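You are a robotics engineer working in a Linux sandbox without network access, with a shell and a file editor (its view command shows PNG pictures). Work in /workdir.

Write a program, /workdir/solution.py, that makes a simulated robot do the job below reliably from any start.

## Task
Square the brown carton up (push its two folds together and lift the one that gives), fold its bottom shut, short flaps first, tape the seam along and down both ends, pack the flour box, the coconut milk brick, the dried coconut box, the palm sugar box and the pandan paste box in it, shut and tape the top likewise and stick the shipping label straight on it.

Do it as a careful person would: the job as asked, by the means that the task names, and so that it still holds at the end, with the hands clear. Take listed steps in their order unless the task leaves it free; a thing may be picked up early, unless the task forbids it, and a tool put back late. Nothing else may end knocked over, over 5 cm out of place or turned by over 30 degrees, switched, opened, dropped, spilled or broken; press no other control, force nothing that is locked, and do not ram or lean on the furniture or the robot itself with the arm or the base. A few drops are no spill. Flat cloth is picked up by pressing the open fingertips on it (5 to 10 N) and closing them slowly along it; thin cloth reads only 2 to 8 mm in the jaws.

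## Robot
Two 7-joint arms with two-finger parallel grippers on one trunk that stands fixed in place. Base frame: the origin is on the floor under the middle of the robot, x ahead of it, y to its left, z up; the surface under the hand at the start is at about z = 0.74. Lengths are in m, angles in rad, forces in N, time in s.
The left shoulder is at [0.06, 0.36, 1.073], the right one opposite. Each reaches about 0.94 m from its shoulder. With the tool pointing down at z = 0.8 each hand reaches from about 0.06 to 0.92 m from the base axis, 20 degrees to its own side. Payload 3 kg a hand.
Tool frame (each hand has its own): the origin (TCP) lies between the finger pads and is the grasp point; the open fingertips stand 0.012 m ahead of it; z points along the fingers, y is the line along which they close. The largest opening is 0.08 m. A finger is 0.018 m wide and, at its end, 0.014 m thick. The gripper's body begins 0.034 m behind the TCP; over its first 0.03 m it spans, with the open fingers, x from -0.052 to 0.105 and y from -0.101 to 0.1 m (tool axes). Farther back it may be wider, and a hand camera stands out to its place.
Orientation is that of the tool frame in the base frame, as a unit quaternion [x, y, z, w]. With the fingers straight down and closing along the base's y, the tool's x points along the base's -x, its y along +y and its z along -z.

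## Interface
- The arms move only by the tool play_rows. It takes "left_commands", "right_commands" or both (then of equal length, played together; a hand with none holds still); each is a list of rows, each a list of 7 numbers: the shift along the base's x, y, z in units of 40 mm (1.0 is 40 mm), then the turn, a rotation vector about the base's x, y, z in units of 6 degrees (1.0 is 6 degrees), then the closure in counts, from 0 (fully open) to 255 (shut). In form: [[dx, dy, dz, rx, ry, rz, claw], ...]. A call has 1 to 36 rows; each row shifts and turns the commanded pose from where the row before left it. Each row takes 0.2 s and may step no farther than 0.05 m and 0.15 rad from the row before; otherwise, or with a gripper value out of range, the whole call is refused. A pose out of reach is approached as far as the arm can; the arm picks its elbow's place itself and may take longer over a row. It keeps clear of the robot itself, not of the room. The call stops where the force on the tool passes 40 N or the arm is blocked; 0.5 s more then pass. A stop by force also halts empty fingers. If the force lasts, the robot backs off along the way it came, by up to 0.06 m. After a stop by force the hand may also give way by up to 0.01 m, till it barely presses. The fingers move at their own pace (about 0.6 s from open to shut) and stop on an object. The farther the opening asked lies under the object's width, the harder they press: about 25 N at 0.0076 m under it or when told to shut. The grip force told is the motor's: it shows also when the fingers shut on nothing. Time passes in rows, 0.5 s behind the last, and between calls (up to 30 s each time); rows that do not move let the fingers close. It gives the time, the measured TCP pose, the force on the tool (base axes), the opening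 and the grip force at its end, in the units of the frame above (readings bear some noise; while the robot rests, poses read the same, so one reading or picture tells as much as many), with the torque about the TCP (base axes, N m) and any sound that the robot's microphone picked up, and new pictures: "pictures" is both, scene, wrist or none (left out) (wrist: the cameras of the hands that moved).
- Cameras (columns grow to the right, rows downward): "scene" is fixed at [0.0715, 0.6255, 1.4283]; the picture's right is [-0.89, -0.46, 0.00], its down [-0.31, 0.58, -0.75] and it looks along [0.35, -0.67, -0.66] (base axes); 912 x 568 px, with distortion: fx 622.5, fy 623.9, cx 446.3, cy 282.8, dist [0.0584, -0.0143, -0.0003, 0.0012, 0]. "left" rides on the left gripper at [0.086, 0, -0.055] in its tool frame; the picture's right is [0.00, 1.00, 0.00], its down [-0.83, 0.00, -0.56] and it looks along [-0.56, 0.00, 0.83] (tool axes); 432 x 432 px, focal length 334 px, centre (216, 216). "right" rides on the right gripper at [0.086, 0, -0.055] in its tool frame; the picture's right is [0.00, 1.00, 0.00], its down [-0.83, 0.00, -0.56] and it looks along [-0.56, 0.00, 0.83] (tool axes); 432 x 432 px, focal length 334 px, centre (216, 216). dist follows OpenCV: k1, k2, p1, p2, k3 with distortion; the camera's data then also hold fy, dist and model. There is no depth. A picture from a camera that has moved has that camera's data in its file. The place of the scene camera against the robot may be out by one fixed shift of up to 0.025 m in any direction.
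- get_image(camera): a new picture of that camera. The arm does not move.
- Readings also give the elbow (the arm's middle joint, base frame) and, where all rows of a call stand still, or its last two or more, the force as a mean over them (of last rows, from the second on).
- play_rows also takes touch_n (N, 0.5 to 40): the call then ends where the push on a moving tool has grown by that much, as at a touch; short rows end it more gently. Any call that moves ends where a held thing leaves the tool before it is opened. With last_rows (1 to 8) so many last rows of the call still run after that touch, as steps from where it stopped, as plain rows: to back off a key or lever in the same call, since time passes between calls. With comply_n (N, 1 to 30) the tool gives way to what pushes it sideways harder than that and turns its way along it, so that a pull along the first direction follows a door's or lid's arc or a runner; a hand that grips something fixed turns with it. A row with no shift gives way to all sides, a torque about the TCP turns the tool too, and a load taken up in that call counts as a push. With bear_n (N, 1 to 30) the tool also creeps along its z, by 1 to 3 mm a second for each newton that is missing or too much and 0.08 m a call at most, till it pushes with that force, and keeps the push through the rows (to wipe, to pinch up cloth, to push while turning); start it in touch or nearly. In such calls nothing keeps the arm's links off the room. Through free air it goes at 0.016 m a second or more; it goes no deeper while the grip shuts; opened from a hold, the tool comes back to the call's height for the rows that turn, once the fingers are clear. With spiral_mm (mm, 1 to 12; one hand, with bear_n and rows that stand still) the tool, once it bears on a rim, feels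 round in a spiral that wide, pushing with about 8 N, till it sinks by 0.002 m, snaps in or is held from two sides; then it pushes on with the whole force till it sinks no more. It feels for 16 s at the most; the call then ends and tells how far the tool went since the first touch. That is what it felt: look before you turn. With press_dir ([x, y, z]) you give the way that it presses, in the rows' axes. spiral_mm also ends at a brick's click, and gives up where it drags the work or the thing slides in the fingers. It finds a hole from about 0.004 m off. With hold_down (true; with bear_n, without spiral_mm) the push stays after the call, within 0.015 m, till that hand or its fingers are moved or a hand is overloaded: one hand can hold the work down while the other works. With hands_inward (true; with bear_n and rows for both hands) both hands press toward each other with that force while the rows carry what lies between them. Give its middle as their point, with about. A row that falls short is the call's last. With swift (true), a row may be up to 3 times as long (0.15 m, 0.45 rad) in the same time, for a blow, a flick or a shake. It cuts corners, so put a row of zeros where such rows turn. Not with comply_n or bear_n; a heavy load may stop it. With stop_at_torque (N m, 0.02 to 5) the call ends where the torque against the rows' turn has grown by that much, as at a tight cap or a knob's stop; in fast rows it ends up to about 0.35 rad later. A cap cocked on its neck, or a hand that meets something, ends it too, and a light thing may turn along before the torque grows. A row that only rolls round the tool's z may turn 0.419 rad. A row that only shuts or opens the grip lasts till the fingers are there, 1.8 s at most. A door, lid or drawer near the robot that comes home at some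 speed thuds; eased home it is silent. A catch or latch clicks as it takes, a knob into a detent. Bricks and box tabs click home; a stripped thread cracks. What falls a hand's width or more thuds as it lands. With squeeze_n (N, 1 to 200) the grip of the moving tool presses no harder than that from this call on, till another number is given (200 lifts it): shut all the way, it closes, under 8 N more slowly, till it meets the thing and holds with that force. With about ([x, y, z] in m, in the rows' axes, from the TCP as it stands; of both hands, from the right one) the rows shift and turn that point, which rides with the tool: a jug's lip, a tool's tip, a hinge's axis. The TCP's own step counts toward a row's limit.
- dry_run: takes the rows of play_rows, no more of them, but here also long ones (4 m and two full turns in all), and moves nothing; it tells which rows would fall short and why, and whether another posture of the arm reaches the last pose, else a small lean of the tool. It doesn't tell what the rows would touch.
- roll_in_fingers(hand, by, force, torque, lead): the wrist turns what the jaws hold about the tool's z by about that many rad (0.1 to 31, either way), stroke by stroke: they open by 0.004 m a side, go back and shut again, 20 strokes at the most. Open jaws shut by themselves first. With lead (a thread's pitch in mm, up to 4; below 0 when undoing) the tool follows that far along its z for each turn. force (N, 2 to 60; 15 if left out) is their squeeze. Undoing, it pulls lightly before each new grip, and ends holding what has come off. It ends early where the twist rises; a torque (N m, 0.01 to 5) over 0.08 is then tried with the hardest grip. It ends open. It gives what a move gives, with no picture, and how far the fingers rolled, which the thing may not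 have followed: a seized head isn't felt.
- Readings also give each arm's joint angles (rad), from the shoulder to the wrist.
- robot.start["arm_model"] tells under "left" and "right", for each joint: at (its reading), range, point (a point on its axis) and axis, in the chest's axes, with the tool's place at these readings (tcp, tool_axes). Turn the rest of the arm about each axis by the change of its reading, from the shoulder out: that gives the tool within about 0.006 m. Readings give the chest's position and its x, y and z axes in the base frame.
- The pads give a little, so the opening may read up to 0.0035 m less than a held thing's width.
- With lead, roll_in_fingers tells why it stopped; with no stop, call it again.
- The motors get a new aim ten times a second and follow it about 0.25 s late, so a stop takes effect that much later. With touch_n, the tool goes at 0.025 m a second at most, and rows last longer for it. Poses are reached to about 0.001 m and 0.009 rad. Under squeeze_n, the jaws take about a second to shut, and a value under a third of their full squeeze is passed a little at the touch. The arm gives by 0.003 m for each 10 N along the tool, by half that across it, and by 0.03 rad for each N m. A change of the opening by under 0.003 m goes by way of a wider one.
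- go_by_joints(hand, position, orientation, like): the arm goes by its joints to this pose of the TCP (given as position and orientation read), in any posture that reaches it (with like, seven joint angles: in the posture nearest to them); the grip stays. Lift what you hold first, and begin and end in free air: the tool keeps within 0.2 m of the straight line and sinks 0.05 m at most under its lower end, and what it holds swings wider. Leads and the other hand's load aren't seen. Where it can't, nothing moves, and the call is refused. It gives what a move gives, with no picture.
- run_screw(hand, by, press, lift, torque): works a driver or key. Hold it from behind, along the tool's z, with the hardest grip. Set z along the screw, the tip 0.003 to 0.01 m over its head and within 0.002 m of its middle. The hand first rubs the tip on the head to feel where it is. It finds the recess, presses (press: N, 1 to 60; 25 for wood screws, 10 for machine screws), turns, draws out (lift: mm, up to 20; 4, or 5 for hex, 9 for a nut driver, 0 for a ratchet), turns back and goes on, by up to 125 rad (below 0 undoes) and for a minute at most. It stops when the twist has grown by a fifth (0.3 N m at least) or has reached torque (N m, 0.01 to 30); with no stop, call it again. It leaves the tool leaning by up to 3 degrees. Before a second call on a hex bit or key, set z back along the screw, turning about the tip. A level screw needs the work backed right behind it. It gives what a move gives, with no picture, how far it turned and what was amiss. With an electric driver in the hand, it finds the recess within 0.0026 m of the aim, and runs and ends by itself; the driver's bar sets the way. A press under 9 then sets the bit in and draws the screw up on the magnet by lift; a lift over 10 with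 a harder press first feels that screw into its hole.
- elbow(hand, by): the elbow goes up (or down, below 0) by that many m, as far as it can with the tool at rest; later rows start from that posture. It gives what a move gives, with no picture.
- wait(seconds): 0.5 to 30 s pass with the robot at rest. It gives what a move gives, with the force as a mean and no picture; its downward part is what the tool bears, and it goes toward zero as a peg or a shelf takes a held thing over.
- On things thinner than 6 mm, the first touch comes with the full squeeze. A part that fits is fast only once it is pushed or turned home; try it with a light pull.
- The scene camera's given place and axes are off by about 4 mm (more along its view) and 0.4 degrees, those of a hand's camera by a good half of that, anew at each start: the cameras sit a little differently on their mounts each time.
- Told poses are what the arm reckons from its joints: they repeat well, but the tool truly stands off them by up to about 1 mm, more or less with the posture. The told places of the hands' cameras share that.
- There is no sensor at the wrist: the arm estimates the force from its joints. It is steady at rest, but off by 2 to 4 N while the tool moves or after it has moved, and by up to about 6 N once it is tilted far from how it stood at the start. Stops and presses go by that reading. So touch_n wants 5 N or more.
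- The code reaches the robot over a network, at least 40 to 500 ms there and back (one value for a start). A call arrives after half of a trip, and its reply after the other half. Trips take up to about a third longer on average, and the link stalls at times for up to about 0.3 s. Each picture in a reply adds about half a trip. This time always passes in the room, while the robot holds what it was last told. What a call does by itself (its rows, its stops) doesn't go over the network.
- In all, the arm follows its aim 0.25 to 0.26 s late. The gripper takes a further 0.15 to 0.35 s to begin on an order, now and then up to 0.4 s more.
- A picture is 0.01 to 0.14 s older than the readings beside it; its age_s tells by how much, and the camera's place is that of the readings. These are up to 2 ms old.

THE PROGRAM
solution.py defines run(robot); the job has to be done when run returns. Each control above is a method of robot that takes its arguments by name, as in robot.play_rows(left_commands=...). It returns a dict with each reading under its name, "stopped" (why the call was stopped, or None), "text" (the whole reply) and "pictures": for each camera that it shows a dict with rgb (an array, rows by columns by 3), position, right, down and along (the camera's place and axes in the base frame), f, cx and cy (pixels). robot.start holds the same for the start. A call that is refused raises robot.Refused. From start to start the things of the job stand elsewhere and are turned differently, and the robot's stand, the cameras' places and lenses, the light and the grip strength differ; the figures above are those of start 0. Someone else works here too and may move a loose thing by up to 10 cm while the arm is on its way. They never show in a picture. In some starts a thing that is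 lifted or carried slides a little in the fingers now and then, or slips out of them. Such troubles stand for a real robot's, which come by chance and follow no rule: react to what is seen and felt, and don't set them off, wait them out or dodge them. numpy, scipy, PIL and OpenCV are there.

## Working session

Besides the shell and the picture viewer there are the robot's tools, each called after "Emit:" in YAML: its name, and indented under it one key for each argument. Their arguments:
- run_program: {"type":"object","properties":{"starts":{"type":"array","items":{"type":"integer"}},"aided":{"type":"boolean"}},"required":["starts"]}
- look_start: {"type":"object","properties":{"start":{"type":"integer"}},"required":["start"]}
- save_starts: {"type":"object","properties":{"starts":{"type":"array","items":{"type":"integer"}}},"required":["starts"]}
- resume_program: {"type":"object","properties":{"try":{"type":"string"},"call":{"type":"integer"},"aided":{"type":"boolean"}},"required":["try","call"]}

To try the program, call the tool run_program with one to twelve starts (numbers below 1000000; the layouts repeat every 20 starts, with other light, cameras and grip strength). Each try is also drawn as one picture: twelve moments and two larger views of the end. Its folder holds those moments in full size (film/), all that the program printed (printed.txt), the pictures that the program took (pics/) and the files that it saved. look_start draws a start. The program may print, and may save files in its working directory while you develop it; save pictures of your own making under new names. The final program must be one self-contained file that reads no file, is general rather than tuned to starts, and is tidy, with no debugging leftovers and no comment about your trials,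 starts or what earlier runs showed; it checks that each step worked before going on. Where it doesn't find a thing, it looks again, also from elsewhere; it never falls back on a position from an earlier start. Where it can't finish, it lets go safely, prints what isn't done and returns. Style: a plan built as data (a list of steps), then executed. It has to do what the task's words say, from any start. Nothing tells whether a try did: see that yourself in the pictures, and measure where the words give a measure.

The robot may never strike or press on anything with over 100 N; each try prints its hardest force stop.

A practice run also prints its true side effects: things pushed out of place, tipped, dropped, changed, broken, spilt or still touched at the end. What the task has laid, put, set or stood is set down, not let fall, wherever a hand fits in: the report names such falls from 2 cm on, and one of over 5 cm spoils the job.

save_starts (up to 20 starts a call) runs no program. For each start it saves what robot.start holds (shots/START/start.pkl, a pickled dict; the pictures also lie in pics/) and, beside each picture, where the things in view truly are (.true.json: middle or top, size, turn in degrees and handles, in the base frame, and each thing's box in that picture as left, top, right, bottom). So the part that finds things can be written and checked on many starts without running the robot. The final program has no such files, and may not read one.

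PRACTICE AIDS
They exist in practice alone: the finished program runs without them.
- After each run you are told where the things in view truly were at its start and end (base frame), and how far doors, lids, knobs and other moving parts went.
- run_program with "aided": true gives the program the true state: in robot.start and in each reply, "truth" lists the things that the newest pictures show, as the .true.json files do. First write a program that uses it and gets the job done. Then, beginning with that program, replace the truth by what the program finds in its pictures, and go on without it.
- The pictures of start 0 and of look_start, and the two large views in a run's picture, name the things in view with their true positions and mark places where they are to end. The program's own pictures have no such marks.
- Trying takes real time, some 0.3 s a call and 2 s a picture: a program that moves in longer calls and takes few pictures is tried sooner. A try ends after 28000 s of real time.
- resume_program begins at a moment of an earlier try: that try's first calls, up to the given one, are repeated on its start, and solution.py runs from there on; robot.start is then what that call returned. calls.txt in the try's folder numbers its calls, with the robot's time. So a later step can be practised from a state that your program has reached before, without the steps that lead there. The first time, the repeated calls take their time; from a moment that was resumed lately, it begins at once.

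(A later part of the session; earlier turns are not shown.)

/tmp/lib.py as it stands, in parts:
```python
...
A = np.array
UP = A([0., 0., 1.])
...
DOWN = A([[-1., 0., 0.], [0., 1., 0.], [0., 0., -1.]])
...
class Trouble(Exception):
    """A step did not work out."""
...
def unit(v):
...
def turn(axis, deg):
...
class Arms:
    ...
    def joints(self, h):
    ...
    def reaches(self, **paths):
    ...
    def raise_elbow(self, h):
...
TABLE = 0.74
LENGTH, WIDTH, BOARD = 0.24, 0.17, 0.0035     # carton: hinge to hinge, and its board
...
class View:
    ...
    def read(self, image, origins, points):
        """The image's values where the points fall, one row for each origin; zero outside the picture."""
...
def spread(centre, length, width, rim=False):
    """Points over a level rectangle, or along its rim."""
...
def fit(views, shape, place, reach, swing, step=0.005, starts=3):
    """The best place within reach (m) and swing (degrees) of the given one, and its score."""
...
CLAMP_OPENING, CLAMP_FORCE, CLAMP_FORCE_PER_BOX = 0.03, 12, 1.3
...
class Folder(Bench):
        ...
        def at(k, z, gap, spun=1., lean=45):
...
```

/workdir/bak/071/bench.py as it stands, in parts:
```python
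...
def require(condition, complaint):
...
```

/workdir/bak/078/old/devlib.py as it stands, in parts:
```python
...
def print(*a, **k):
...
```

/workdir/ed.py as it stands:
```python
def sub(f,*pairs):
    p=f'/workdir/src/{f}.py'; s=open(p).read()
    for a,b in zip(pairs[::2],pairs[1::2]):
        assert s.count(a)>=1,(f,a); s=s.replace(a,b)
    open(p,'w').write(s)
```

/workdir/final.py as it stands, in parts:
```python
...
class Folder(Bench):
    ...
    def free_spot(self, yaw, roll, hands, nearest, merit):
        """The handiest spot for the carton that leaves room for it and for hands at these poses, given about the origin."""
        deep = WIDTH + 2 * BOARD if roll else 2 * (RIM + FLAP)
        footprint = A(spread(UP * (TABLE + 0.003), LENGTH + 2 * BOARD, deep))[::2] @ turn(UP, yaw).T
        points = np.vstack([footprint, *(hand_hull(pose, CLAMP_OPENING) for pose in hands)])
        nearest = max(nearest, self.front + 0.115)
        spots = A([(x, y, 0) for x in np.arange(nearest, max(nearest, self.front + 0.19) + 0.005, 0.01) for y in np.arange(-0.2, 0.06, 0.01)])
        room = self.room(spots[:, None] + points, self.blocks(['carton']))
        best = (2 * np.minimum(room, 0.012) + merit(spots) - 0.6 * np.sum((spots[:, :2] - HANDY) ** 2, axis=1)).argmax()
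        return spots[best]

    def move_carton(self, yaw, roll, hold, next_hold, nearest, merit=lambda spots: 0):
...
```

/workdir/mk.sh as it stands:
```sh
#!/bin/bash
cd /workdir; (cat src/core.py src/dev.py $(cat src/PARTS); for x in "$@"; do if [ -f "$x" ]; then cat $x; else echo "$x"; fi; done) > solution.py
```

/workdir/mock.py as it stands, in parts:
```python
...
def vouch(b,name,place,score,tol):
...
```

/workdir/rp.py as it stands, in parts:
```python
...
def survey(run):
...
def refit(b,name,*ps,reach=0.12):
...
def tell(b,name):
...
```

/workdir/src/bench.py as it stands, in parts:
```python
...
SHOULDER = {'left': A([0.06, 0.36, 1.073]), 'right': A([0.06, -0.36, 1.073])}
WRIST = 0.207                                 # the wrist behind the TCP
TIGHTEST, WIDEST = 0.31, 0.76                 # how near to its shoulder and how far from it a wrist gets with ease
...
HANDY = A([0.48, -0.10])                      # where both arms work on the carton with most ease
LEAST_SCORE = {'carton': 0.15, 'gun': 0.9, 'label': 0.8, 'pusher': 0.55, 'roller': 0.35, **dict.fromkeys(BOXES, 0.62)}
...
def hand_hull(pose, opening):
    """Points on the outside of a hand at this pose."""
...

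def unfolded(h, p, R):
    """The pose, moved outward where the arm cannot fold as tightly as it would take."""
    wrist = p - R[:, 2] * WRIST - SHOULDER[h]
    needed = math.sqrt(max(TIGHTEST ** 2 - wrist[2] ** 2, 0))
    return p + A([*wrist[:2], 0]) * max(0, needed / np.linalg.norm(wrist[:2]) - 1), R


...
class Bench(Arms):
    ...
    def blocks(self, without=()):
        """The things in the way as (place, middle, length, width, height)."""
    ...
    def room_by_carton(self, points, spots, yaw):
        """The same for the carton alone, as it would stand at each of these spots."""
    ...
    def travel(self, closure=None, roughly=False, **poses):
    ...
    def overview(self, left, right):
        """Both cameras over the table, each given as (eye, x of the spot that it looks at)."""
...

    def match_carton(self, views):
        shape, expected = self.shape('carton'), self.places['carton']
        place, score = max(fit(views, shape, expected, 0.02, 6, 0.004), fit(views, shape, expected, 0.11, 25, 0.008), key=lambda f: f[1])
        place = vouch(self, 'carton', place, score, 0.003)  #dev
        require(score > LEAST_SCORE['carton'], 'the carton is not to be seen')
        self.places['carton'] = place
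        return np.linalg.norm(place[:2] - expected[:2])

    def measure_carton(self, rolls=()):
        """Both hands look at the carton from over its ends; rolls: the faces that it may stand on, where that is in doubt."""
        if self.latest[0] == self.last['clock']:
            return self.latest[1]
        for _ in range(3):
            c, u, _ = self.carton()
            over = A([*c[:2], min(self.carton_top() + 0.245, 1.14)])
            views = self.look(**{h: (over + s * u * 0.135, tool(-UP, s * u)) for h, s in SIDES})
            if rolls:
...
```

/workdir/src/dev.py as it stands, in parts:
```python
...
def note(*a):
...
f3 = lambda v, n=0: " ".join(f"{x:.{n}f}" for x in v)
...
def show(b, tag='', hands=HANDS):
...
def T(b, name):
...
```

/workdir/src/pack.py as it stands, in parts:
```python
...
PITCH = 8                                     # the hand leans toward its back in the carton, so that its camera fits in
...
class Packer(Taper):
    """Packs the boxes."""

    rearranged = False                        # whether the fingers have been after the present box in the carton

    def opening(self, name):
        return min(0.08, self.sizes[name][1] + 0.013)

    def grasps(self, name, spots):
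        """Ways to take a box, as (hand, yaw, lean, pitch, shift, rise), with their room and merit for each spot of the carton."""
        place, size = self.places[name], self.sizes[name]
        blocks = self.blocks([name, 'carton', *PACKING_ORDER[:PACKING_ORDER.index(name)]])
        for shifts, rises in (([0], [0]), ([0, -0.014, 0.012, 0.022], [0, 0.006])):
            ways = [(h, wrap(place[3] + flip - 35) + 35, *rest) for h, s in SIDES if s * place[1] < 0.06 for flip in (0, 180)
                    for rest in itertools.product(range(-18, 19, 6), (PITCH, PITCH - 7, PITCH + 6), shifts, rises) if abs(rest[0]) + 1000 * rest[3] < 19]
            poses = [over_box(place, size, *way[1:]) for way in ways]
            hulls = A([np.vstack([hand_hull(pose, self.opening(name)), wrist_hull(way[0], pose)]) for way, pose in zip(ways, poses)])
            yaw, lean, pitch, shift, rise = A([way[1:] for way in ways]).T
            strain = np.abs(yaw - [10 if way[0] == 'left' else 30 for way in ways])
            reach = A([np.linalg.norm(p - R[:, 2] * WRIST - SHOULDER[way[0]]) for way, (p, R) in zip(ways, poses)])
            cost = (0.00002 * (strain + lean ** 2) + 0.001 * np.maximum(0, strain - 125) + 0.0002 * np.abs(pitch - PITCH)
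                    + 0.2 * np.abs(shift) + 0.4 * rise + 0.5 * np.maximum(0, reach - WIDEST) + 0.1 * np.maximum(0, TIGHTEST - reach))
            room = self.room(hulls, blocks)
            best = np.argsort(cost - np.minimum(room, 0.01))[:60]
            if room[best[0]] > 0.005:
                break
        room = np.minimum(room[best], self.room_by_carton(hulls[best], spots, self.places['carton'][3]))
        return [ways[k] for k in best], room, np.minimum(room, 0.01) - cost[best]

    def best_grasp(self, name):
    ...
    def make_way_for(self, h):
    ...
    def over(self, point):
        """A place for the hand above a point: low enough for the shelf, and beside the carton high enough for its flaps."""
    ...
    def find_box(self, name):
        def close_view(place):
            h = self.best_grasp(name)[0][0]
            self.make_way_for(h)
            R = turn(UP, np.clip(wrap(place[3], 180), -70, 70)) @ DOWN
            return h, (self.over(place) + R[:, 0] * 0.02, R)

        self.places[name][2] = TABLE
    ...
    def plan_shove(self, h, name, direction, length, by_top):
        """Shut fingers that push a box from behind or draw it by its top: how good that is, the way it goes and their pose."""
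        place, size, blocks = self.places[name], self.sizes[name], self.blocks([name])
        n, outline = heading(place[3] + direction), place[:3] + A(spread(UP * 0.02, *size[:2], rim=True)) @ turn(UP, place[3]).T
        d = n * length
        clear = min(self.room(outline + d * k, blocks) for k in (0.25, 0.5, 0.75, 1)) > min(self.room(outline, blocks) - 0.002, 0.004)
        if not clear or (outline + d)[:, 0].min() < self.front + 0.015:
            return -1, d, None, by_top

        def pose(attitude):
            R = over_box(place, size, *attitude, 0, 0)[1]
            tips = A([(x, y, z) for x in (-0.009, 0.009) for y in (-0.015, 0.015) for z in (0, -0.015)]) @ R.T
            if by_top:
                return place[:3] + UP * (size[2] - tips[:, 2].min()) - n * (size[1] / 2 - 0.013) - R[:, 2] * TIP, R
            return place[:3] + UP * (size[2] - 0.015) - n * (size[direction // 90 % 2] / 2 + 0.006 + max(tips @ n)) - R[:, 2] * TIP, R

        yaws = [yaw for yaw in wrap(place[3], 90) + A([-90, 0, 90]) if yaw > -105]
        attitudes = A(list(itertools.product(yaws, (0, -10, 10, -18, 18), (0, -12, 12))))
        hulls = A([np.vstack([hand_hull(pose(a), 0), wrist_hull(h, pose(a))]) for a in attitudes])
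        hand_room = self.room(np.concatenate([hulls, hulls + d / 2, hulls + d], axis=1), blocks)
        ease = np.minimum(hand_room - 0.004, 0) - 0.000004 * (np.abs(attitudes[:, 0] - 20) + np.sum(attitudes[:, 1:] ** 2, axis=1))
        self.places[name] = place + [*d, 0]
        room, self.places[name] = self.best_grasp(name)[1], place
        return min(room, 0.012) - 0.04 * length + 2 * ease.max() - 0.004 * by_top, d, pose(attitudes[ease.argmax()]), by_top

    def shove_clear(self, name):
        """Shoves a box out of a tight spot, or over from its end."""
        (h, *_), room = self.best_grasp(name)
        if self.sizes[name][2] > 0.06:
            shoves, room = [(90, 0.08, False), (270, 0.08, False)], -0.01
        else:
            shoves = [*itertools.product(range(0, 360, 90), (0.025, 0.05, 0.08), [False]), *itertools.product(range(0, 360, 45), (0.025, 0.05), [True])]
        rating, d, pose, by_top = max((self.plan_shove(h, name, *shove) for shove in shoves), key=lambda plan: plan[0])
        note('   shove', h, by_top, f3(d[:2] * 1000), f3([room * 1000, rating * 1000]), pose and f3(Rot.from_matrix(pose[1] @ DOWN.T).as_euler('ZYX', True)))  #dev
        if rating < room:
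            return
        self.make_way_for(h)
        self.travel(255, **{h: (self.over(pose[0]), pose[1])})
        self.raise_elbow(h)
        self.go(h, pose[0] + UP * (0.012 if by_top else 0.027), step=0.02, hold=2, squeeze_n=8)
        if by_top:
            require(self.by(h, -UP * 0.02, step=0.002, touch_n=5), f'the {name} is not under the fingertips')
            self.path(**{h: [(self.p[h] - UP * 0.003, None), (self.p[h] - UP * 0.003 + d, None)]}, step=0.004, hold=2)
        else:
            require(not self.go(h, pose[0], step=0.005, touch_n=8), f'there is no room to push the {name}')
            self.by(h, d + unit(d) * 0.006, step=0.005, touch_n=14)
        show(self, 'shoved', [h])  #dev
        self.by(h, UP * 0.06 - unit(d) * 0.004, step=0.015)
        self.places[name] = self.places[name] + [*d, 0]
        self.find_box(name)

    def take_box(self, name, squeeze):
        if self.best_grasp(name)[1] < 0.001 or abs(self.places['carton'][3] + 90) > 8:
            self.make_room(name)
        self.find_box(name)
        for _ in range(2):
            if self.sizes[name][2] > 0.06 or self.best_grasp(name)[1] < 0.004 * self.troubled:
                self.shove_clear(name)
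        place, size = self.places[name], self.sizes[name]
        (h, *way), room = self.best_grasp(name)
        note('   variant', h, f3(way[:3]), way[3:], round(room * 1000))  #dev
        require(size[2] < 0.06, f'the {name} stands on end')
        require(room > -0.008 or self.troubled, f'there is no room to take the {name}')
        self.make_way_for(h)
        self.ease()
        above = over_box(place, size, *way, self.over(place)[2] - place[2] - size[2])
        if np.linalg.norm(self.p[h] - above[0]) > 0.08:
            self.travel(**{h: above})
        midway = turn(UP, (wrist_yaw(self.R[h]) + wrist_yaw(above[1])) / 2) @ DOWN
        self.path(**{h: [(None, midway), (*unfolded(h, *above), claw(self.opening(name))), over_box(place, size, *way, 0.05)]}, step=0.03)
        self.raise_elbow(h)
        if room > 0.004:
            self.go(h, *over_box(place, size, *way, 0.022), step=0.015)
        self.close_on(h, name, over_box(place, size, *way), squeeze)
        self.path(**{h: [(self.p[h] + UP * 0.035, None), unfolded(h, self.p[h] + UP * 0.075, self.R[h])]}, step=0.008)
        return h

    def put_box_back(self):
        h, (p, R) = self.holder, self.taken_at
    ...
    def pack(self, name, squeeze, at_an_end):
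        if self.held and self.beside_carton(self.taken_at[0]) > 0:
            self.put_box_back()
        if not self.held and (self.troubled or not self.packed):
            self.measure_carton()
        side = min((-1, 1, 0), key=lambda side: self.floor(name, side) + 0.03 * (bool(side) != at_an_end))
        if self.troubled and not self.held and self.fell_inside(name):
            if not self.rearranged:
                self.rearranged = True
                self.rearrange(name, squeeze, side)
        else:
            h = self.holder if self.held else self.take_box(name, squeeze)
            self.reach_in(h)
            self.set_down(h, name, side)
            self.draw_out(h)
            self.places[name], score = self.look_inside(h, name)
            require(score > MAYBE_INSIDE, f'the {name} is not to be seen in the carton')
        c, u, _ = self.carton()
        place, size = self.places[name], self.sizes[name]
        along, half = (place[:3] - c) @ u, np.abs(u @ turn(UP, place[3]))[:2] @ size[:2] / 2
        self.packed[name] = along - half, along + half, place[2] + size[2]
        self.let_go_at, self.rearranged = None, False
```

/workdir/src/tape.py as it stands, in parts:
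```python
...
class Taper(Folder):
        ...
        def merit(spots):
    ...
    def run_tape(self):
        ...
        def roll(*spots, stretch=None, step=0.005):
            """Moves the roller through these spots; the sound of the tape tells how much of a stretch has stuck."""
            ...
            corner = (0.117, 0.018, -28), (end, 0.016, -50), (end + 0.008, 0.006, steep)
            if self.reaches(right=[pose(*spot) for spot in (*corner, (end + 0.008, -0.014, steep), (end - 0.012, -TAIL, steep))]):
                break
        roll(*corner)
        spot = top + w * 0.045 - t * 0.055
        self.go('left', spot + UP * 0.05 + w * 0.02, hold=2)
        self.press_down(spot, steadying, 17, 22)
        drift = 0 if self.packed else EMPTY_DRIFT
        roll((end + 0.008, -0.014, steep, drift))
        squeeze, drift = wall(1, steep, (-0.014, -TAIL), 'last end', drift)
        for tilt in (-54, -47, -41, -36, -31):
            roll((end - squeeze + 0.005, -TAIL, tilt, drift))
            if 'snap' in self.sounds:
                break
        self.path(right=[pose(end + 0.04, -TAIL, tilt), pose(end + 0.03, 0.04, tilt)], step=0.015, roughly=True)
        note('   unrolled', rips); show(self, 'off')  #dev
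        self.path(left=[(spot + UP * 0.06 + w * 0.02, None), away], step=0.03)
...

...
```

View /workdir/pics/m.png

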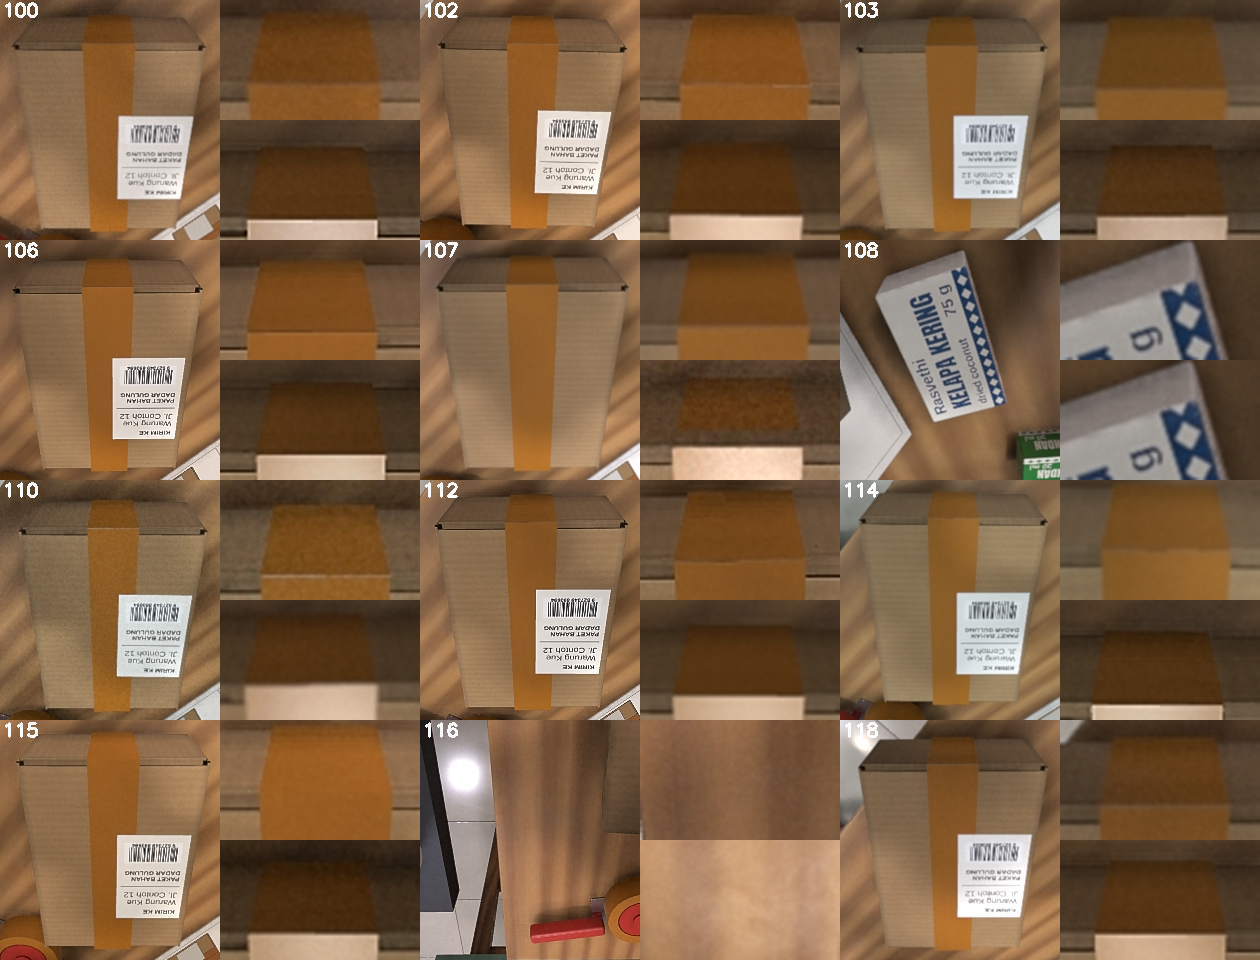

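```bash
cd /workdir && python3 - <<'EOF'
from ed import sub
sub('carton', '''        footprint = A(spread(UP * (TABLE + 0.003), LENGTH + 2 * BOARD, deep))[::2] @ turn(UP, yaw).T
        points = np.vstack([footprint, *(hand_hull(pose, CLAMP_OPENING) for pose in hands)])
''', '''        floor = UP * (TABLE + 0.003), LENGTH + 2 * BOARD, deep
        footprint = A(spread(*floor, rim=True) + spread(*floor)[::5]) @ turn(UP, yaw).T
        hulls = np.vstack([hand_hull(pose, CLAMP_OPENING) for pose in hands])
''', '''        room = self.room(spots[:, None] + points, self.blocks(['carton']))
        best = (2 * np.minimum(room, 0.012) + merit(spots) - 0.6 * np.sum((spots[:, :2] - HANDY) ** 2, axis=1)).argmax()
        note('   spot', f3(spots[best, :2] * 1000), 'room', round(room[best] * 1000))  #dev
''', '''        below, beside = (self.room(spots[:, None] + points, self.blocks(['carton'])) for points in (footprint, hulls))
        room = 2 * np.minimum(np.minimum(below, beside), 0.012) + 2 * np.minimum(below, 0.008)
        best = (room + merit(spots) - 0.6 * np.sum((spots[:, :2] - HANDY) ** 2, axis=1)).argmax()
        note('   spot', f3(spots[best, :2] * 1000), 'room', f'{below[best] * 1000:.0f}/{beside[best] * 1000:.0f}')  #dev
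''')
sub('bench', '''    def match_carton(self, views):
        shape, expected = self.shape('carton'), self.places['carton']
        place, score = max(fit(views, shape, expected, 0.02, 6, 0.004), fit(views, shape, expected, 0.11, 25, 0.008), key=lambda f: f[1])
        place = vouch(self, 'carton', place, score, 0.003)  #dev
        require(score > LEAST_SCORE['carton'], 'the carton is not to be seen')
        self.places['carton'] = place
        return np.linalg.norm(place[:2] - expected[:2])
''', '''    def match_carton(self, views):
        """Takes the carton's place from these views, or else from a look over the whole table; tells how far it has moved."""
        shape, expected = self.shape('carton'), self.places['carton']
        found = fit(views, shape, expected, 0.02, 6, 0.004), fit(views, shape, expected, 0.11, 25, 0.008)
        place, score = max(found, key=lambda f: f[1] - 0.3 * np.linalg.norm(f[0][:2] - expected[:2]))
        place = vouch(self, 'carton', place, score, 0.003)  #dev
        if score < LEAST_SCORE['carton']:
            x = self.front + 0.16
            views = self.overview(([x - 0.08, 0.14, 1.22], x + 0.04), ([x - 0.08, -0.24, 1.22], x + 0.04))
            place, score = fit(views, shape, [x + 0.02, -0.08, *expected[2:]], 0.2, 45, 0.008)
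            self.places['carton'] = place if score > LEAST_SCORE['carton'] * 0.8 else expected
            self.places['carton'] = vouch(self, 'carton', self.places['carton'], score, 0.01)  #dev
            raise Trouble('the carton is not to be seen from close by')
        self.places['carton'] = place
        return np.linalg.norm(place[:2] - expected[:2])
''')
sub('tape', '''        roll((end + 0.008, -0.014, steep, drift))
        squeeze, drift''', '''        roll((end + 0.008, -0.014, steep, drift))
        for squeeze in (0.011, 0.013, 0.015):
            if not rips['last end']:
                roll((end - squeeze, -0.014, steep, drift), stretch='last end', step=0.004)
        squeeze, drift''')
sub('pack', '''    rearranged = False                        # whether the fingers have been after the present box in the carton
''', '''    rearranged = False                        # whether the fingers have been after the present box in the carton
    failed_grasps = failed_shoves = ()        # what has been tried in vain to get hold of it
''',
'''            reach = A([np.linalg.norm(p - R[:, 2] * WRIST - SHOULDER[way[0]]) for way, (p, R) in zip(ways, poses)])
            cost = (0.00002 * (strain + lean ** 2) + 0.001 * np.maximum(0, strain - 125) + 0.0002 * np.abs(pitch - PITCH)
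''', '''            reach = A([stretch(way[0], *pose) for way, pose in zip(ways, poses)])
            failed = A([any(way[2] == old[2] and abs(way[1] - old[1]) < 30 for old in self.failed_grasps) for way in ways])
            cost = (0.00002 * (strain + lean ** 2) + 0.001 * np.maximum(0, strain - 125) + 0.0002 * np.abs(pitch - PITCH) + 0.003 * failed
''',
'''        room = np.minimum(room[best], self.room_by_carton(hulls[best], spots, self.places['carton'][3]))
''', '''        by_carton = self.room_by_carton(hulls[best], spots, self.places['carton'][3])
        room = np.minimum(room[best], by_carton - 0.008 * max(0, len(self.failed_grasps) - 1))
''',
'''        ease = np.minimum(hand_room - 0.004, 0) - 0.000004 * (np.abs(attitudes[:, 0] - 20) + np.sum(attitudes[:, 1:] ** 2, axis=1))
''', '''        reach = A([max(stretch(h, p, R), stretch(h, p + d, R)) for p, R in map(pose, attitudes)])
        ease = (np.minimum(hand_room - 0.004, 0) - 0.3 * np.maximum(0, reach - WIDEST - 0.02)
                - 0.000004 * (np.abs(attitudes[:, 0] - 20) + np.sum(attitudes[:, 1:] ** 2, axis=1)))
''',
'''        return min(room, 0.012) - 0.04 * length + 2 * ease.max() - 0.004 * by_top, d, pose(attitudes[ease.argmax()]), by_top
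''', '''        failed = sum(n @ old > 0.9 and by_top == old_by_top for old, old_by_top in self.failed_shoves)
        return min(room, 0.012) - 0.04 * length + 2 * ease.max() - 0.004 * by_top - 0.008 * failed, d, pose(attitudes[ease.argmax()]), by_top
''',
'''        self.make_way_for(h)
        self.travel(255, **{h: (self.over(pose[0]), pose[1])})
        self.raise_elbow(h)
''', '''        self.failed_shoves += ((unit(d), by_top),)
        self.make_way_for(h)
        self.travel(255, True, **{h: (self.over(pose[0]), pose[1])})
        self.raise_elbow(h)
        if not self.reaches(**{h: [pose, (pose[0] + d, None)]}):
            note('   shove out of reach')  #dev
            return
''',
'''        self.places[name] = self.places[name] + [*d, 0]
        self.find_box(name)
''', '''        before, self.places[name] = self.places[name], self.places[name] + [*d, 0]
        if (self.find_box(name) - before)[:3] @ unit(d) > 0.01:
            self.failed_shoves = ()
''',
'''        if self.best_grasp(name)[1] < 0.001 or abs''', '''        if self.best_grasp(name)[1] < 0.001 + 0.004 * bool(self.failed_grasps) or abs''',
'''self.best_grasp(name)[1] < 0.004 * self.troubled:''', '''self.best_grasp(name)[1] < 0.004 * bool(self.failed_grasps):''',
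'''        self.make_way_for(h)
        self.ease()
''', '''        self.failed_grasps += ((h, *way),)
        self.make_way_for(h)
        self.ease()
''',
'''self.R[h])]}, step=0.008)
        return h
''', '''self.R[h])]}, step=0.008)
        self.failed_grasps = self.failed_shoves = ()
        return h
''',
'''        self.let_go_at, self.rearranged = None, False''', '''        self.let_go_at, self.rearranged, self.failed_grasps, self.failed_shoves = None, False, (), ()''')
sub('bench', '''def unfolded(h, p, R):''', '''def stretch(h, p, R):
    """How far the wrist is from its shoulder at this pose."""
    return np.linalg.norm(p - R[:, 2] * WRIST - SHOULDER[h])


def unfolded(h, p, R):''')
EOF
grep -n "stretch" src/tape.py | head -3; sed -i 's/def stretch(h/def arm_span(h/' src/bench.py; sed -i 's/stretch(way\[0\]/arm_span(way[0]/; s/max(stretch(h, p, R), stretch(h, p + d, R))/max(arm_span(h, p, R), arm_span(h, p + d, R))/' src/pack.py; grep -n "arm_span" src/*.py | cut -c1-80
python3 - <<'EOF'
exec(open('/workdir/rp.py').read())
b,P=survey('078_start108')
b.places['carton']=A([.516,-.101,TABLE,-90]); b.places['flour box']=A([.55,.105,TABLE,-58])
for k in range(4):
    tell(b,'flour box'); b.failed_grasps+=(b.best_grasp('flour box')[0],)
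b.failed_grasps=()
b.packed={'flour box':(0,0,0),'coconut milk brick':(0,0,0)}
N='dried coconut box'
for c,f in ((('351','352'),'355'),(('435','436'),'441')):
    refit(b,'carton',P[c[0]],P[c[1]]); refit(b,N,P[f]); tell(b,N)
    h=b.best_grasp(N)[0][0]
    shoves = [*itertools.product(range(0, 360, 90), (0.025, 0.05, 0.08), [False]), *itertools.product(range(0, 360, 45), (0.025, 0.05), [True])]
    for r,d,pose,top in sorted((b.plan_shove(h,N,*s) for s in shoves),key=lambda p:-p[0])[:3]:
        print('     shove',round(r*1000,1),f3(d[:2]*1000),top,pose and (f3(pose[0]*1000),f3(Rot.from_matrix(pose[1] @ DOWN.T).as_euler('ZYX', True)),round(arm_span(h,*pose),3)))
EOF
./mk.sh "TRUST=1; LIMIT[:]=[900,2700]"; ./mk20 | cut -c1-200; for L in $(seq 0 19); do echo -n "$L: "; grep "spot\|variant\|shove " /tmp/mock_start$L/log.txt | sed 's/   spot \(\S*\) \(\S*\) room /\1,\2:/; s/   variant \(.\).* /\1/; s/   shove \(.\)\S* \(.\)\S* /S\2(/' | cut -c1-24 | tr '\n' ' '; echo; done
```

```text
112:        def roll(*spots, stretch=None, step=0.005):
113:            """Moves the roller through these spots; the sound of the tape tells how much of a stretch has stuck."""
116:            if stretch:
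src/bench.py:36:def arm_span(h, p, R):
src/pack.py:39:            reach = A([arm_span(way[0], *pose) for way, pose in z
src/pack.py:118:        reach = A([max(arm_span(h, p, R), arm_span(h, p + d, R))
   way left -58 12 1 (0, 0) room 12 reach 0.589  [703 191: 15 at -20 102 -37] [703 191: 12 at -20 102 -37] [516 -101: 13 at -20 -102 -37]
   way left -58 6 1 (0, 0) room 5 reach 0.577  [703 191: 17 at -20 102 -37] [703 191: 13 at -20 102 -37] [516 -101: 5 at -50 -149 -147]
   way left -58 18 1 (0, 0) room 8 reach 0.602  [703 191: 15 at -20 102 -37] [703 191: 12 at -20 102 -37] [516 -101: 16 at -20 -102 -37]
   way left -58 12 1 (0, 0) room -3 reach 0.589  [703 191: 15 at -20 102 -37] [703 191: 12 at -20 102 -37] [516 -101: 13 at -20 -102 -37]
   351_left carton 517 -98 -90 0.28
   355_right dried coconut box 772 -55 -92 1.13
   way right -92 0 14 (0, 0) room -2 reach 0.76  [517 -98: -2 at 25 -174 -155]
     shove 5.0 -50 2 True ('786 -58 792', '-2 0 10', np.float64(0.776))
     shove 3.6 -25 1 True ('786 -58 792', '-2 0 10', np.float64(0.776))
     shove 1.3 -37 -34 True ('782 -47 792', '-2 0 10', np.float64(0.776))
   435_left carton 516 -203 -90 0.27
   441_right dried coconut box 772 -55 -92 1.13
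   way right 88 6 1 (0, 0) room 2 reach 0.762  [516 -203: 2 at 41 161 -177]
     shove 5.0 -34 37 True ('781 -68 792', '-2 0 10', np.float64(0.768))
     shove 4.9 -37 -34 True ('782 -48 792', '-2 0 10', np.float64(0.776))
     shove 4.8 -50 2 True ('786 -58 792', '-2 0 10', np.float64(0.776))
0 r survey shelf @753 0:9 1:9 3:9 6:9 10:9 16:9 17:9 19:9 
1 l push_fold things @919,941 5:11 10:7 13:4 
1 r push_fold things @919,921 1:12 19:16 
6 l move_cart j5 @1045 0:21 16:7 19:7 
7 r put_gun_b j4 @1176 0:6 
8 l move_cart j5 @1028 0:7 
10 l move_cart things @1028 10:5 
12 l reach_in j7 @1537 9:77 12:43 
12 l take_box j7 @1493 9:29 
13 l close_on j4 @1408 6:10 17:6 
13 l close_on things @1408,1410 1:4 4:7 
13 l find_box j4 @1403 0:72 6:122 10:87 17:43 19:14 
13 l reach_in shelf @1537 3:6 
13 l shove_cle things @1464 3:5 
13 l take_box j4 @1491,1493,1496,1498 0:36 6:83 10:9 17:17 19:16 
13 l take_box shelf @1493 3:29 
13 l take_box things @1498 4:7 
13 l untwist j6 @708 6:278 
14 r find_box j7 @1403 19:5 
15 r shove_cle shelf @1456 2:12 5:10 
15 r take_box shelf @1493 12:24 
16 l reach_in j7 @1537 19:64 
16 l take_box j7 @1493 19:30 
20 l move_cart j4 @1045 4:22 
20 l move_cart j6 @1045 0:155 1:162 2:186 3:169 6:170 7:186 9:186 10:170 11:186 ...
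21 l run_tape j1 @1273 15:22 
21 r put_gun_b j4 @1176 0:10 
22 l measure_c j6 @822 0:721 
22 l stick_lab j4 @1731,1740 0:11 1:10 4:8 7:7 
22 l take_labe j5 @1685,1686,1691 7:30 
22 l take_labe j6 @1685,1686,1688,1691 1:27 3:104 6:104 
22 l take_labe shelf @1672 16:8 
22 l take_labe things @1686,1691 19:6 
0: 440,-70:19/12 440,-120:26/52 440,-70:19/12 400,-60:11/15 440,-30:19/15 390,-160:51/18 l16 l9 r10 r5 l29 440,-100:102/18 440,-90:79/16 
1: 440,-50:42/14 440,-120:51/53 440,-50:42/16 420,-50:15/13 440,-20:34/15 390,-60:74/14 l10 400,-110:82/13 ST(-29 -40 -3 -9 50 -11  ST(-29 -40 -3 -9 50 -11  l-3 380,-110:85/16 ST(-47 16 -3 5 26 0 10 l12 r14 l4 440,-20:132/15 440,-100:71/15 
2: 475,-100:67/12 475,-120:28/66 475,-100:67/12 455,-100:39/13 490,-100:52/13 485,-120:57/12 l23 l20 415,-160:89/19 r10 415,-150:99/24 ST(-48 13 -13 -4 -15 12  r4 l11 480,-100:137/29 480,-120:88/23 
3: 420,-120:73/16 440,-120:69/62 440,-120:54/17 410,-120:38/14 440,-100:63/28 440,-100:63/28 l44 440,-100:63/28 ST(5 -24 -3 -0 12 12 -0 l6 420,-200:69/13 r10 430,-50:107/13 r9 l9 440,-100:132/28 440,-120:79/31 
4: 545,-120:56/14 515,-120:30/85 515,-100:36/16 535,-120:33/14 515,-110:46/17 515,-130:66/19 l17 515,-110:102/65 SF(24 -6 -6 -14 -14 -12  SF(24 -6 -6 -14 -14 -12  l-6 l10 r13 l8 515,-100:186/75 515,-120:146/69 
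5: 475,-70:79/12 475,-120:81/52 465,-100:107/12 475,-60:69/13 475,-100:105/21 475,-120:85/16 l28 l11 465,-200:11/9 r14 465,-120:87/18 ST(-48 15 -11 0 -18 12 - r8 l3 475,-100:105/28 535,-110:70/14 
6: 440,-120:63/16 440,-120:46/62 440,-120:63/19 440,-120:15/14 440,-90:63/14 420,-180:83/12 l25 l23 r2 390,-20:86/15 r10 l8 440,-100:132/28 440,-120:79/31 
7: 465,-90:74/13 475,-120:49/62 465,-90:74/13 455,-90:36/12 470,-60:49/13 445,-140:85/13 l21 l26 415,-140:90/20 r2 435,-20:75/28 r12 l7 480,-100:118/28 480,-120:84/18 
8: 525,-150:119/11 515,-120:94/96 515,-130:99/16 515,-170:90/12 515,-100:69/18 515,-100:69/18 l17 l46 515,-170:136/41 ST(-50 2 -2 5 -2 0 10 r14 515,-50:63/25 r12 515,-100:85/26 ST(24 -6 -2 -3 75 0 10 ST(24 -6 -2 -3 75 0 10 l-2 515,-100:125/26 515,-120:146/66 
9: 455,-100:80/11 475,-120:91/69 455,-100:80/17 465,-120:24/10 470,-100:65/12 465,-150:75/23 l8 l78 r8 445,10:30/14 r9 475,-160:89/19 l6 480,-100:141/28 480,-120:88/31 
10: 400,-120:72/3 440,-120:16/62 400,-120:72/3 400,-130:23/-3 440,-100:32/17 440,-120:32/12 l20 l32 l6 390,40:39/10 ST(-50 4 -1 5 -5 0 10 r14 l6 440,-100:103/20 440,-120:79/31 
11: 475,-150:73/15 475,-120:15/75 475,-100:31/13 475,-150:24/14 480,-100:31/12 495,-150:53/8 l11 l10 425,-100:116/50 ST(-38 -33 -6 4 -4 0 10 r11 r14 l10 480,-100:138/44 480,-120:88/39 
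12: 465,-10:17/8 495,-100:17/52 415,-40:67/13 415,-50:19/3 470,-60:12/13 465,-60:17/14 l13 l11 r3 r8 l25 470,-60:82/13 480,-60:67/12 
13: 475,-100:65/12 475,-120:60/67 475,-100:65/12 475,-110:63/13 485,-80:45/14 495,-110:75/13 l14 l12 475,-160:98/24 l8 r12 l5 475,-100:157/44 475,-120:134/21 
14: 485,-70:67/15 475,-120:97/52 465,-100:89/14 475,-70:31/14 475,-130:81/12 475,-130:81/12 l44 475,-100:79/33 SF(-50 -7 -10 8 -82 0 10 l11 l15 l18 l9 475,-100:111/33 535,-120:66/12 
15: 465,-60:32/13 475,-120:20/56 465,-60:32/18 435,-70:15/12 490,-110:25/10 475,-100:29/15 l36 l18 l10 415,0:116/73 SF(3 -80 -3 6 2 12 0 r10 l3 480,-100:94/21 480,-110:70/14 
16: 440,-140:47/17 440,-120:29/62 440,-100:27/17 420,-140:18/16 440,-100:27/12 430,-140:57/12 l10 l31 390,-200:97/29 r10 r11 l53 440,-100:126/48 440,-120:79/31 
17: 440,-100:21/19 440,-120:13/62 440,-100:21/19 400,-100:13/14 440,-140:21/16 440,-70:24/15 l20 l7 390,-160:71/23 r5 r8 l10 440,-100:132/18 440,-120:79/31 
18: 555,-150:71/13 515,-120:41/82 515,-100:24/16 545,-160:33/14 535,-120:42/12 535,-130:52/15 l9 l36 515,-200:107/30 r1 515,-100:111/43 r0 515,-100:144/43 SF(-48 -13 -2 8 -75 0 10 l18 515,-100:144/52 515,-120:146/66 
19: 440,-90:46/16 440,-120:41/62 440,-90:46/17 440,-90:15/14 440,-100:56/18 440,-120:67/12 l15 l8 430,-150:81/12 r8 440,-20:95/14 ST(-50 -2 -6 3 2 0 10 r10 l9 440,-100:129/26 440,-120:79/24 
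```

```bash
cd /workdir && python3 - <<'EOF'
from ed import sub
sub('pack', '''    def grasps(self, name, spots):
''', '''    def tried_in_vain(self, name):
        """The ways in which the hand has failed to take a box from where it lies now."""
        return [way for at, way in self.failed_grasps if np.linalg.norm(at[:2] - self.places[name][:2]) < 0.015]

    def grasps(self, name, spots):
''',
'''        place, size = self.places[name], self.sizes[name]
        blocks = self.blocks([name, 'carton',''', '''        place, size, tried = self.places[name], self.sizes[name], self.tried_in_vain(name)
        blocks = self.blocks([name, 'carton',''',
'for old in self.failed_grasps) for way', 'for old in tried) for way', '0.003 * failed', '0.002 * failed',
'0.008 * max(0, len(self.failed_grasps) - 1))', '0.008 * len(tried))',
'''        if self.best_grasp(name)[1] < 0.001 + 0.004 * bool(self.failed_grasps) or abs''', '''        if self.best_grasp(name)[1] < (0.009 if self.tried_in_vain(name) else 0.001) or abs''',
'''self.best_grasp(name)[1] < 0.004 * bool(self.failed_grasps):''', '''self.best_grasp(name)[1] < (0.004 if self.tried_in_vain(name) else 0):''',
'self.failed_grasps += ((h, *way),)', 'self.failed_grasps += ((place.copy(), (h, *way)),)',
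'''        show(self, 'gripped')  #dev
''', '''        show(self, 'gripped')  #dev
''',
'''        require(not blocked or self.p[h][2] <''', '''        blocked and note('   blocked', f3((self.p[h] - pose[0]) * 1000), f3(self.joints(h), 2), T(self, name))  #dev
        require(not blocked or self.p[h][2] <''')
EOF
./mk.sh "TRUST=1; LIMIT[:]=[900,2700]"; ./mk20 8 | tail -1 | cut -c1-100; tail -1 /tmp/mock_start8/log.txt; mkdir -p bak/079; cp -r src/* bak/079
```

```text
99 end #482 t=1270 real=33
```

Emit:
run_program:
  starts: [108,116,103,107,28,48,36,38,44,30,21,35]
  aided: true

```text
start 108: the program ran to its end; ended at 1551 s after 523 calls; force stops 0; side effects: none; picture: runs/079_start108/film.png
truly, at the start (base frame, m): brown carton middle [0.583, -0.1, 0.742], turned -90.0 degrees; flour box middle [0.577, 0.158, 0.76], turned 115.0 degrees; brown carton inside top [0.538, -0.1, 0.828], turned -90.0 degrees; coconut milk brick middle [0.461, 0.242, 0.758], turned 30.0 degrees; dried coconut box middle [0.771, -0.055, 0.759], turned -92.0 degrees; palm sugar box middle [0.771, -0.295, 0.757], turned -87.0 degrees; pandan paste box middle [0.711, 0.087, 0.757], turned -15.0 degrees; shipping label middle [0.703, 0.19, 0.815], turned -90.0 degrees; wooden pusher middle [0.603, 0.325, 0.781], turned -90.0 degrees; label feeder middle [0.729, 0.19, 0.777], turned -90.0 degrees; brown carton back wall middle [0.583, -0.27, 0.752], turned to 178.0 degrees (shut 90.0, open 0.0); brown carton back bottom flap middle [0.489, -0.27, 0.752], turned to 0.0 degrees (shut 90.0, open 0.0); crank handle middle [0.491, 0.376, 0.753], turned 0.0 degrees; brown carton right bottom flap middle [0.493, -0.305, 0.745], turned to -0.0 degrees (shut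 90.0, open 0.0); brown carton back top flap middle [0.677, -0.27, 0.752], turned to 0.0 degrees (shut 90.0, open 0.0); red tape gun middle [0.612, -0.526, 0.769], turned 10.0 degrees
truly, at the end (base frame, m): brown carton middle [0.583, -0.066, 0.792], turned -49.0 degrees; shipping label middle [0.556, -0.1, 0.845], turned -139.0 degrees; crank handle middle [0.491, 0.376, 0.753], turned 0.0 degrees; brown carton back top flap middle [0.485, -0.152, 0.843], turned to 89.9 degrees (shut 90.0, open 0.0); brown carton right top flap middle [0.569, -0.182, 0.839], turned to 89.9 degrees (shut 90.0, open 0.0); wooden pusher middle [0.603, 0.325, 0.781], turned -90.0 degrees; brown carton back wall middle [0.452, -0.18, 0.792], turned to 90.1 degrees (shut 90.0, open 0.0); red tape gun middle [0.614, -0.523, 0.769], turned 11.0 degrees; brown carton right wall middle [0.597, -0.215, 0.792], turned to 89.9 degrees (shut 90.0, open 0.0); brown carton front top flap middle [0.55, -0.094, 0.843], turned to 90.2 degrees (shut 90.0, open 0.0); brown carton left top flap middle [0.466, -0.064, 0.839], turned to 89.9 degrees (shut 90.0, open 0.0)
truly, parts that move: brown carton back wall turns from 90 (shut) to 0 (open) degrees: 178 at the start, 46.8 to 178 on the way, 90.1 at the end; brown carton back bottom flap turns from 90 (shut) to 0 (open) degrees: 0 at the start, 0 to 90.3 on the way, 90 at the end; brown carton right bottom flap turns from 90 (shut) to 0 (open) degrees: -0 at the start, -0 to 111.1 on the way, 89.7 at the end; brown carton back top flap turns from 90 (shut) to 0 (open) degrees: 0 at the start, 0 to 90.3 on the way, 89.9 at the end; brown carton left bottom flap turns from 90 (shut) to 0 (open) degrees: 0 at the start, 0 to 113.8 on the way,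 89.7 at the end; brown carton front bottom flap turns from 90 (shut) to 0 (open) degrees: 0 at the start, 0 to 90.3 on the way, 90 at the end; brown carton left top flap turns from 90 (shut) to 0 (open) degrees: 0 at the start, -18.4 to 101.9 on the way, 89.9 at the end; brown carton left wall turns from 90 (shut) to 0 (open) degrees: 2 at the start, 2 to 133.2 on the way, 89.9 at the end
pack the pandan paste box: something is in the way of the pandan paste box

start 116: the program ran to its end; ended at 1377 s after 504 calls; force stops 0; side effects: none; picture: runs/079_start116/film.png
truly, at the start (base frame, m): flour box middle [0.407, 0.086, 0.76], turned 8.0 degrees; brown carton inside top [0.392, -0.098, 0.828], turned -92.0 degrees; coconut milk brick middle [0.363, 0.185, 0.758], turned 46.0 degrees; dried coconut box middle [0.614, -0.023, 0.759], turned -104.0 degrees; palm sugar box middle [0.621, -0.345, 0.757], turned 18.0 degrees; pandan paste box middle [0.324, 0.291, 0.757], turned 13.0 degrees; shipping label middle [0.688, 0.117, 0.815], turned -51.0 degrees; label feeder middle [0.708, 0.133, 0.777], turned -51.0 degrees; wooden pusher middle [0.453, 0.325, 0.781], turned -90.0 degrees; carton leaflet middle [0.777, -0.179, 0.873], turned -90.0 degrees; brown carton back top flap middle [0.525, -0.273, 0.752], turned to 0.0 degrees (shut 90.0, open 0.0); press leaflet middle [0.792, -0.245, 1.383], turned -90.0 degrees; brown carton right top flap middle [0.52, -0.308, 0.745], turned to -0.0 degrees (shut 90.0, open 0.0); brown carton front top flap middle [0.53, -0.103, 0.742], turned to 0.0 degrees (shut 90.0, open 0.0); brown carton back wall middle [0.431, -0.27, 0.752], turned to 178.0 degrees (shut 90.0, open 0.0); brown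 carton left top flap middle [0.528, -0.068, 0.749], turned to 0.0 degrees (shut 90.0, open 0.0)
truly, at the end (base frame, m): brown carton middle [0.505, -0.064, 0.792], turned -49.0 degrees; shipping label middle [0.473, -0.092, 0.845], turned -139.0 degrees; red tape gun middle [0.458, -0.482, 0.769], turned 10.0 degrees; crank handle middle [0.34, 0.376, 0.753], turned 0.0 degrees; brown carton right top flap middle [0.492, -0.181, 0.839], turned to 89.9 degrees (shut 90.0, open 0.0); brown carton back top flap middle [0.407, -0.15, 0.843], turned to 89.9 degrees (shut 90.0, open 0.0); thumb nut middle [0.313, 0.473, 0.754], turned 90.0 degrees; brown carton right wall middle [0.52, -0.213, 0.792], turned to 89.8 degrees (shut 90.0, open 0.0); brown carton back wall middle [0.375, -0.179, 0.792], turned to 90.2 degrees (shut 90.0, open 0.0); thumb nut middle [0.313, 0.535, 0.754], turned 90.0 degrees; grater frame middle [0.523, 0.56, 0.812], turned -90.0 degrees; pinned roller middle [0.394, 0.57, 0.763], turned -180.0 degrees; brown carton front top flap middle [0.473, -0.093, 0.843], turned to 90.2 degrees (shut 90.0, open 0.0); bearing block middle [0.318, 0.605, 0.762], turned -90.0 degrees; brown carton left top flap middle [0.388, -0.062, 0.839], turned to 89.9 degrees (shut 90.0, open 0.0)
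truly, parts that move: brown carton back top flap turns from 90 (shut) to 0 (open) degrees: 0 at the start, 0 to 90.3 on the way, 89.9 at the end; brown carton right top flap turns from 90 (shut) to 0 (open) degrees: -0 at the start, -1.5 to 103.5 on the way, 89.9 at the end; brown carton front top flap turns from 90 (shut) to 0 (open) degrees: 0 at the start, -1.6 to 90.3 on the way, 90.2 at the end; brown carton back wall turns from 90 (shut) to 0 (open) degrees: 178 at the start, 47 to 178 on the way, 90.2 at the end; brown carton left top flap turns from 90 (shut) to 0 (open) degrees: 0 at the start, -21.5 to 102.7 on the way, 89.9 at the end; brown carton left wall turns from 90 (shut) to 0 (open) degrees: 2 at the start, 2 to 119 on the way, 89.8 at the end; brown carton left bottom flap turns from 90 (shut) to 0 (open) degrees: 0 at the start, 0 to 111.3 on the way, 89.7 at the end; brown carton front bottom flap turns from 90 (shut) to 0 (open) degrees: 0 at the start, 0 to 90.3 on the way, 90 at the end
pack the flour box: the fingers have missed the flour box

start 103: the program ran to its end; ended at 1327 s after 478 calls; force stops 0; side effects: none; picture: runs/079_start103/film.png
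truly, at the start (base frame, m): brown carton middle [0.433, -0.05, 0.742], turned -90.0 degrees; flour box middle [0.314, 0.239, 0.76], turned -96.0 degrees; brown carton inside top [0.388, -0.05, 0.828], turned -90.0 degrees; coconut milk brick middle [0.622, 0.135, 0.758], turned 12.0 degrees; dried coconut box middle [0.621, -0.005, 0.759], turned -92.0 degrees; palm sugar box middle [0.613, -0.292, 0.757], turned 107.0 degrees; pandan paste box middle [0.458, 0.262, 0.757], turned -138.0 degrees; shipping label middle [0.553, 0.24, 0.815], turned -90.0 degrees; label feeder middle [0.579, 0.24, 0.777], turned -90.0 degrees; wooden pusher middle [0.453, 0.375, 0.781], turned -90.0 degrees; brown carton back top flap middle [0.527, -0.22, 0.752], turned to 0.0 degrees (shut 90.0, open 0.0); brown carton right top flap middle [0.523, -0.255, 0.745], turned to -0.0 degrees (shut 90.0, open 0.0); press leaflet middle [0.792, -0.195, 1.383], turned -90.0 degrees; carton leaflet middle [0.782, -0.135, 0.873], turned -90.0 degrees; brown carton back wall middle [0.433, -0.22, 0.752], turned to 178.0 degrees (shut 90.0, open 0.0); brown carton right wall middle [0.433, -0.255, 0.745], turned to 2.0 degrees (shut 90.0, open 0.0)
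truly, at the end (base frame, m): brown carton middle [0.507, -0.062, 0.792], turned -48.0 degrees; shipping label middle [0.478, -0.092, 0.845], turned -138.0 degrees; wooden pusher middle [0.453, 0.375, 0.781], turned -90.0 degrees; red tape gun middle [0.462, -0.47, 0.769], turned 11.0 degrees; crank handle middle [0.34, 0.426, 0.753], turned 0.0 degrees; brown carton right top flap middle [0.494, -0.178, 0.839], turned to 89.9 degrees (shut 90.0, open 0.0); brown carton back top flap middle [0.409, -0.149, 0.843], turned to 90.0 degrees (shut 90.0, open 0.0); label feeder middle [0.579, 0.24, 0.777], turned -90.0 degrees; brown carton right wall middle [0.522, -0.211, 0.792], turned to 89.9 degrees (shut 90.0, open 0.0); brown carton back wall middle [0.377, -0.177, 0.792], turned to 90.1 degrees (shut 90.0, open 0.0); thumb nut middle [0.313, 0.523, 0.754], turned 90.0 degrees; brown carton front top flap middle [0.474, -0.091, 0.843], turned to 90.2 degrees (shut 90.0, open 0.0); thumb nut middle [0.313, 0.585, 0.754], turned 90.0 degrees; grater frame middle [0.523, 0.61, 0.812], turned -90.0 degrees; brown carton left top flap middle [0.389, -0.061, 0.839], turned to 89.9 degrees (shut 90.0, open 0.0); brown carton back bottom flap middle [0.409, -0.149, 0.742], turned to 90.0 degrees (shut 90.0, open 0.0)
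truly, parts that move: brown carton back top flap turns from 90 (shut) to 0 (open) degrees: 0 at the start, -0.2 to 90.3 on the way, 90 at the end; brown carton right top flap turns from 90 (shut) to 0 (open) degrees: -0 at the start, -1.5 to 105.9 on the way, 89.9 at the end; brown carton back wall turns from 90 (shut) to 0 (open) degrees: 178 at the start, 47.1 to 178 on the way, 90.1 at the end; brown carton right wall turns from 90 (shut) to 0 (open) degrees: 2 at the start, 2 to 132.9 on the way, 89.9 at the end; brown carton back bottom flap turns from 90 (shut) to 0 (open) degrees: 0 at the start, 0 to 90.3 on the way, 90 at the end; brown carton left wall turns from 90 (shut) to 0 (open) degrees: 2 at the start, 2 to 118.6 on the way, 89.9 at the end; brown carton front bottom flap turns from 90 (shut) to 0 (open) degrees: 0 at the start, 0 to 90.3 on the way, 90 at the end; brown carton left bottom flap turns from 90 (shut) to 0 (open) degrees: 0 at the start, 0 to 111.9 on the way, 89.7 at the end

start 107: the program ran to its end; ended at 1483 s after 517 calls; force stops 2, the hardest at 51 N; side effects: none; picture: runs/079_start107/film.png
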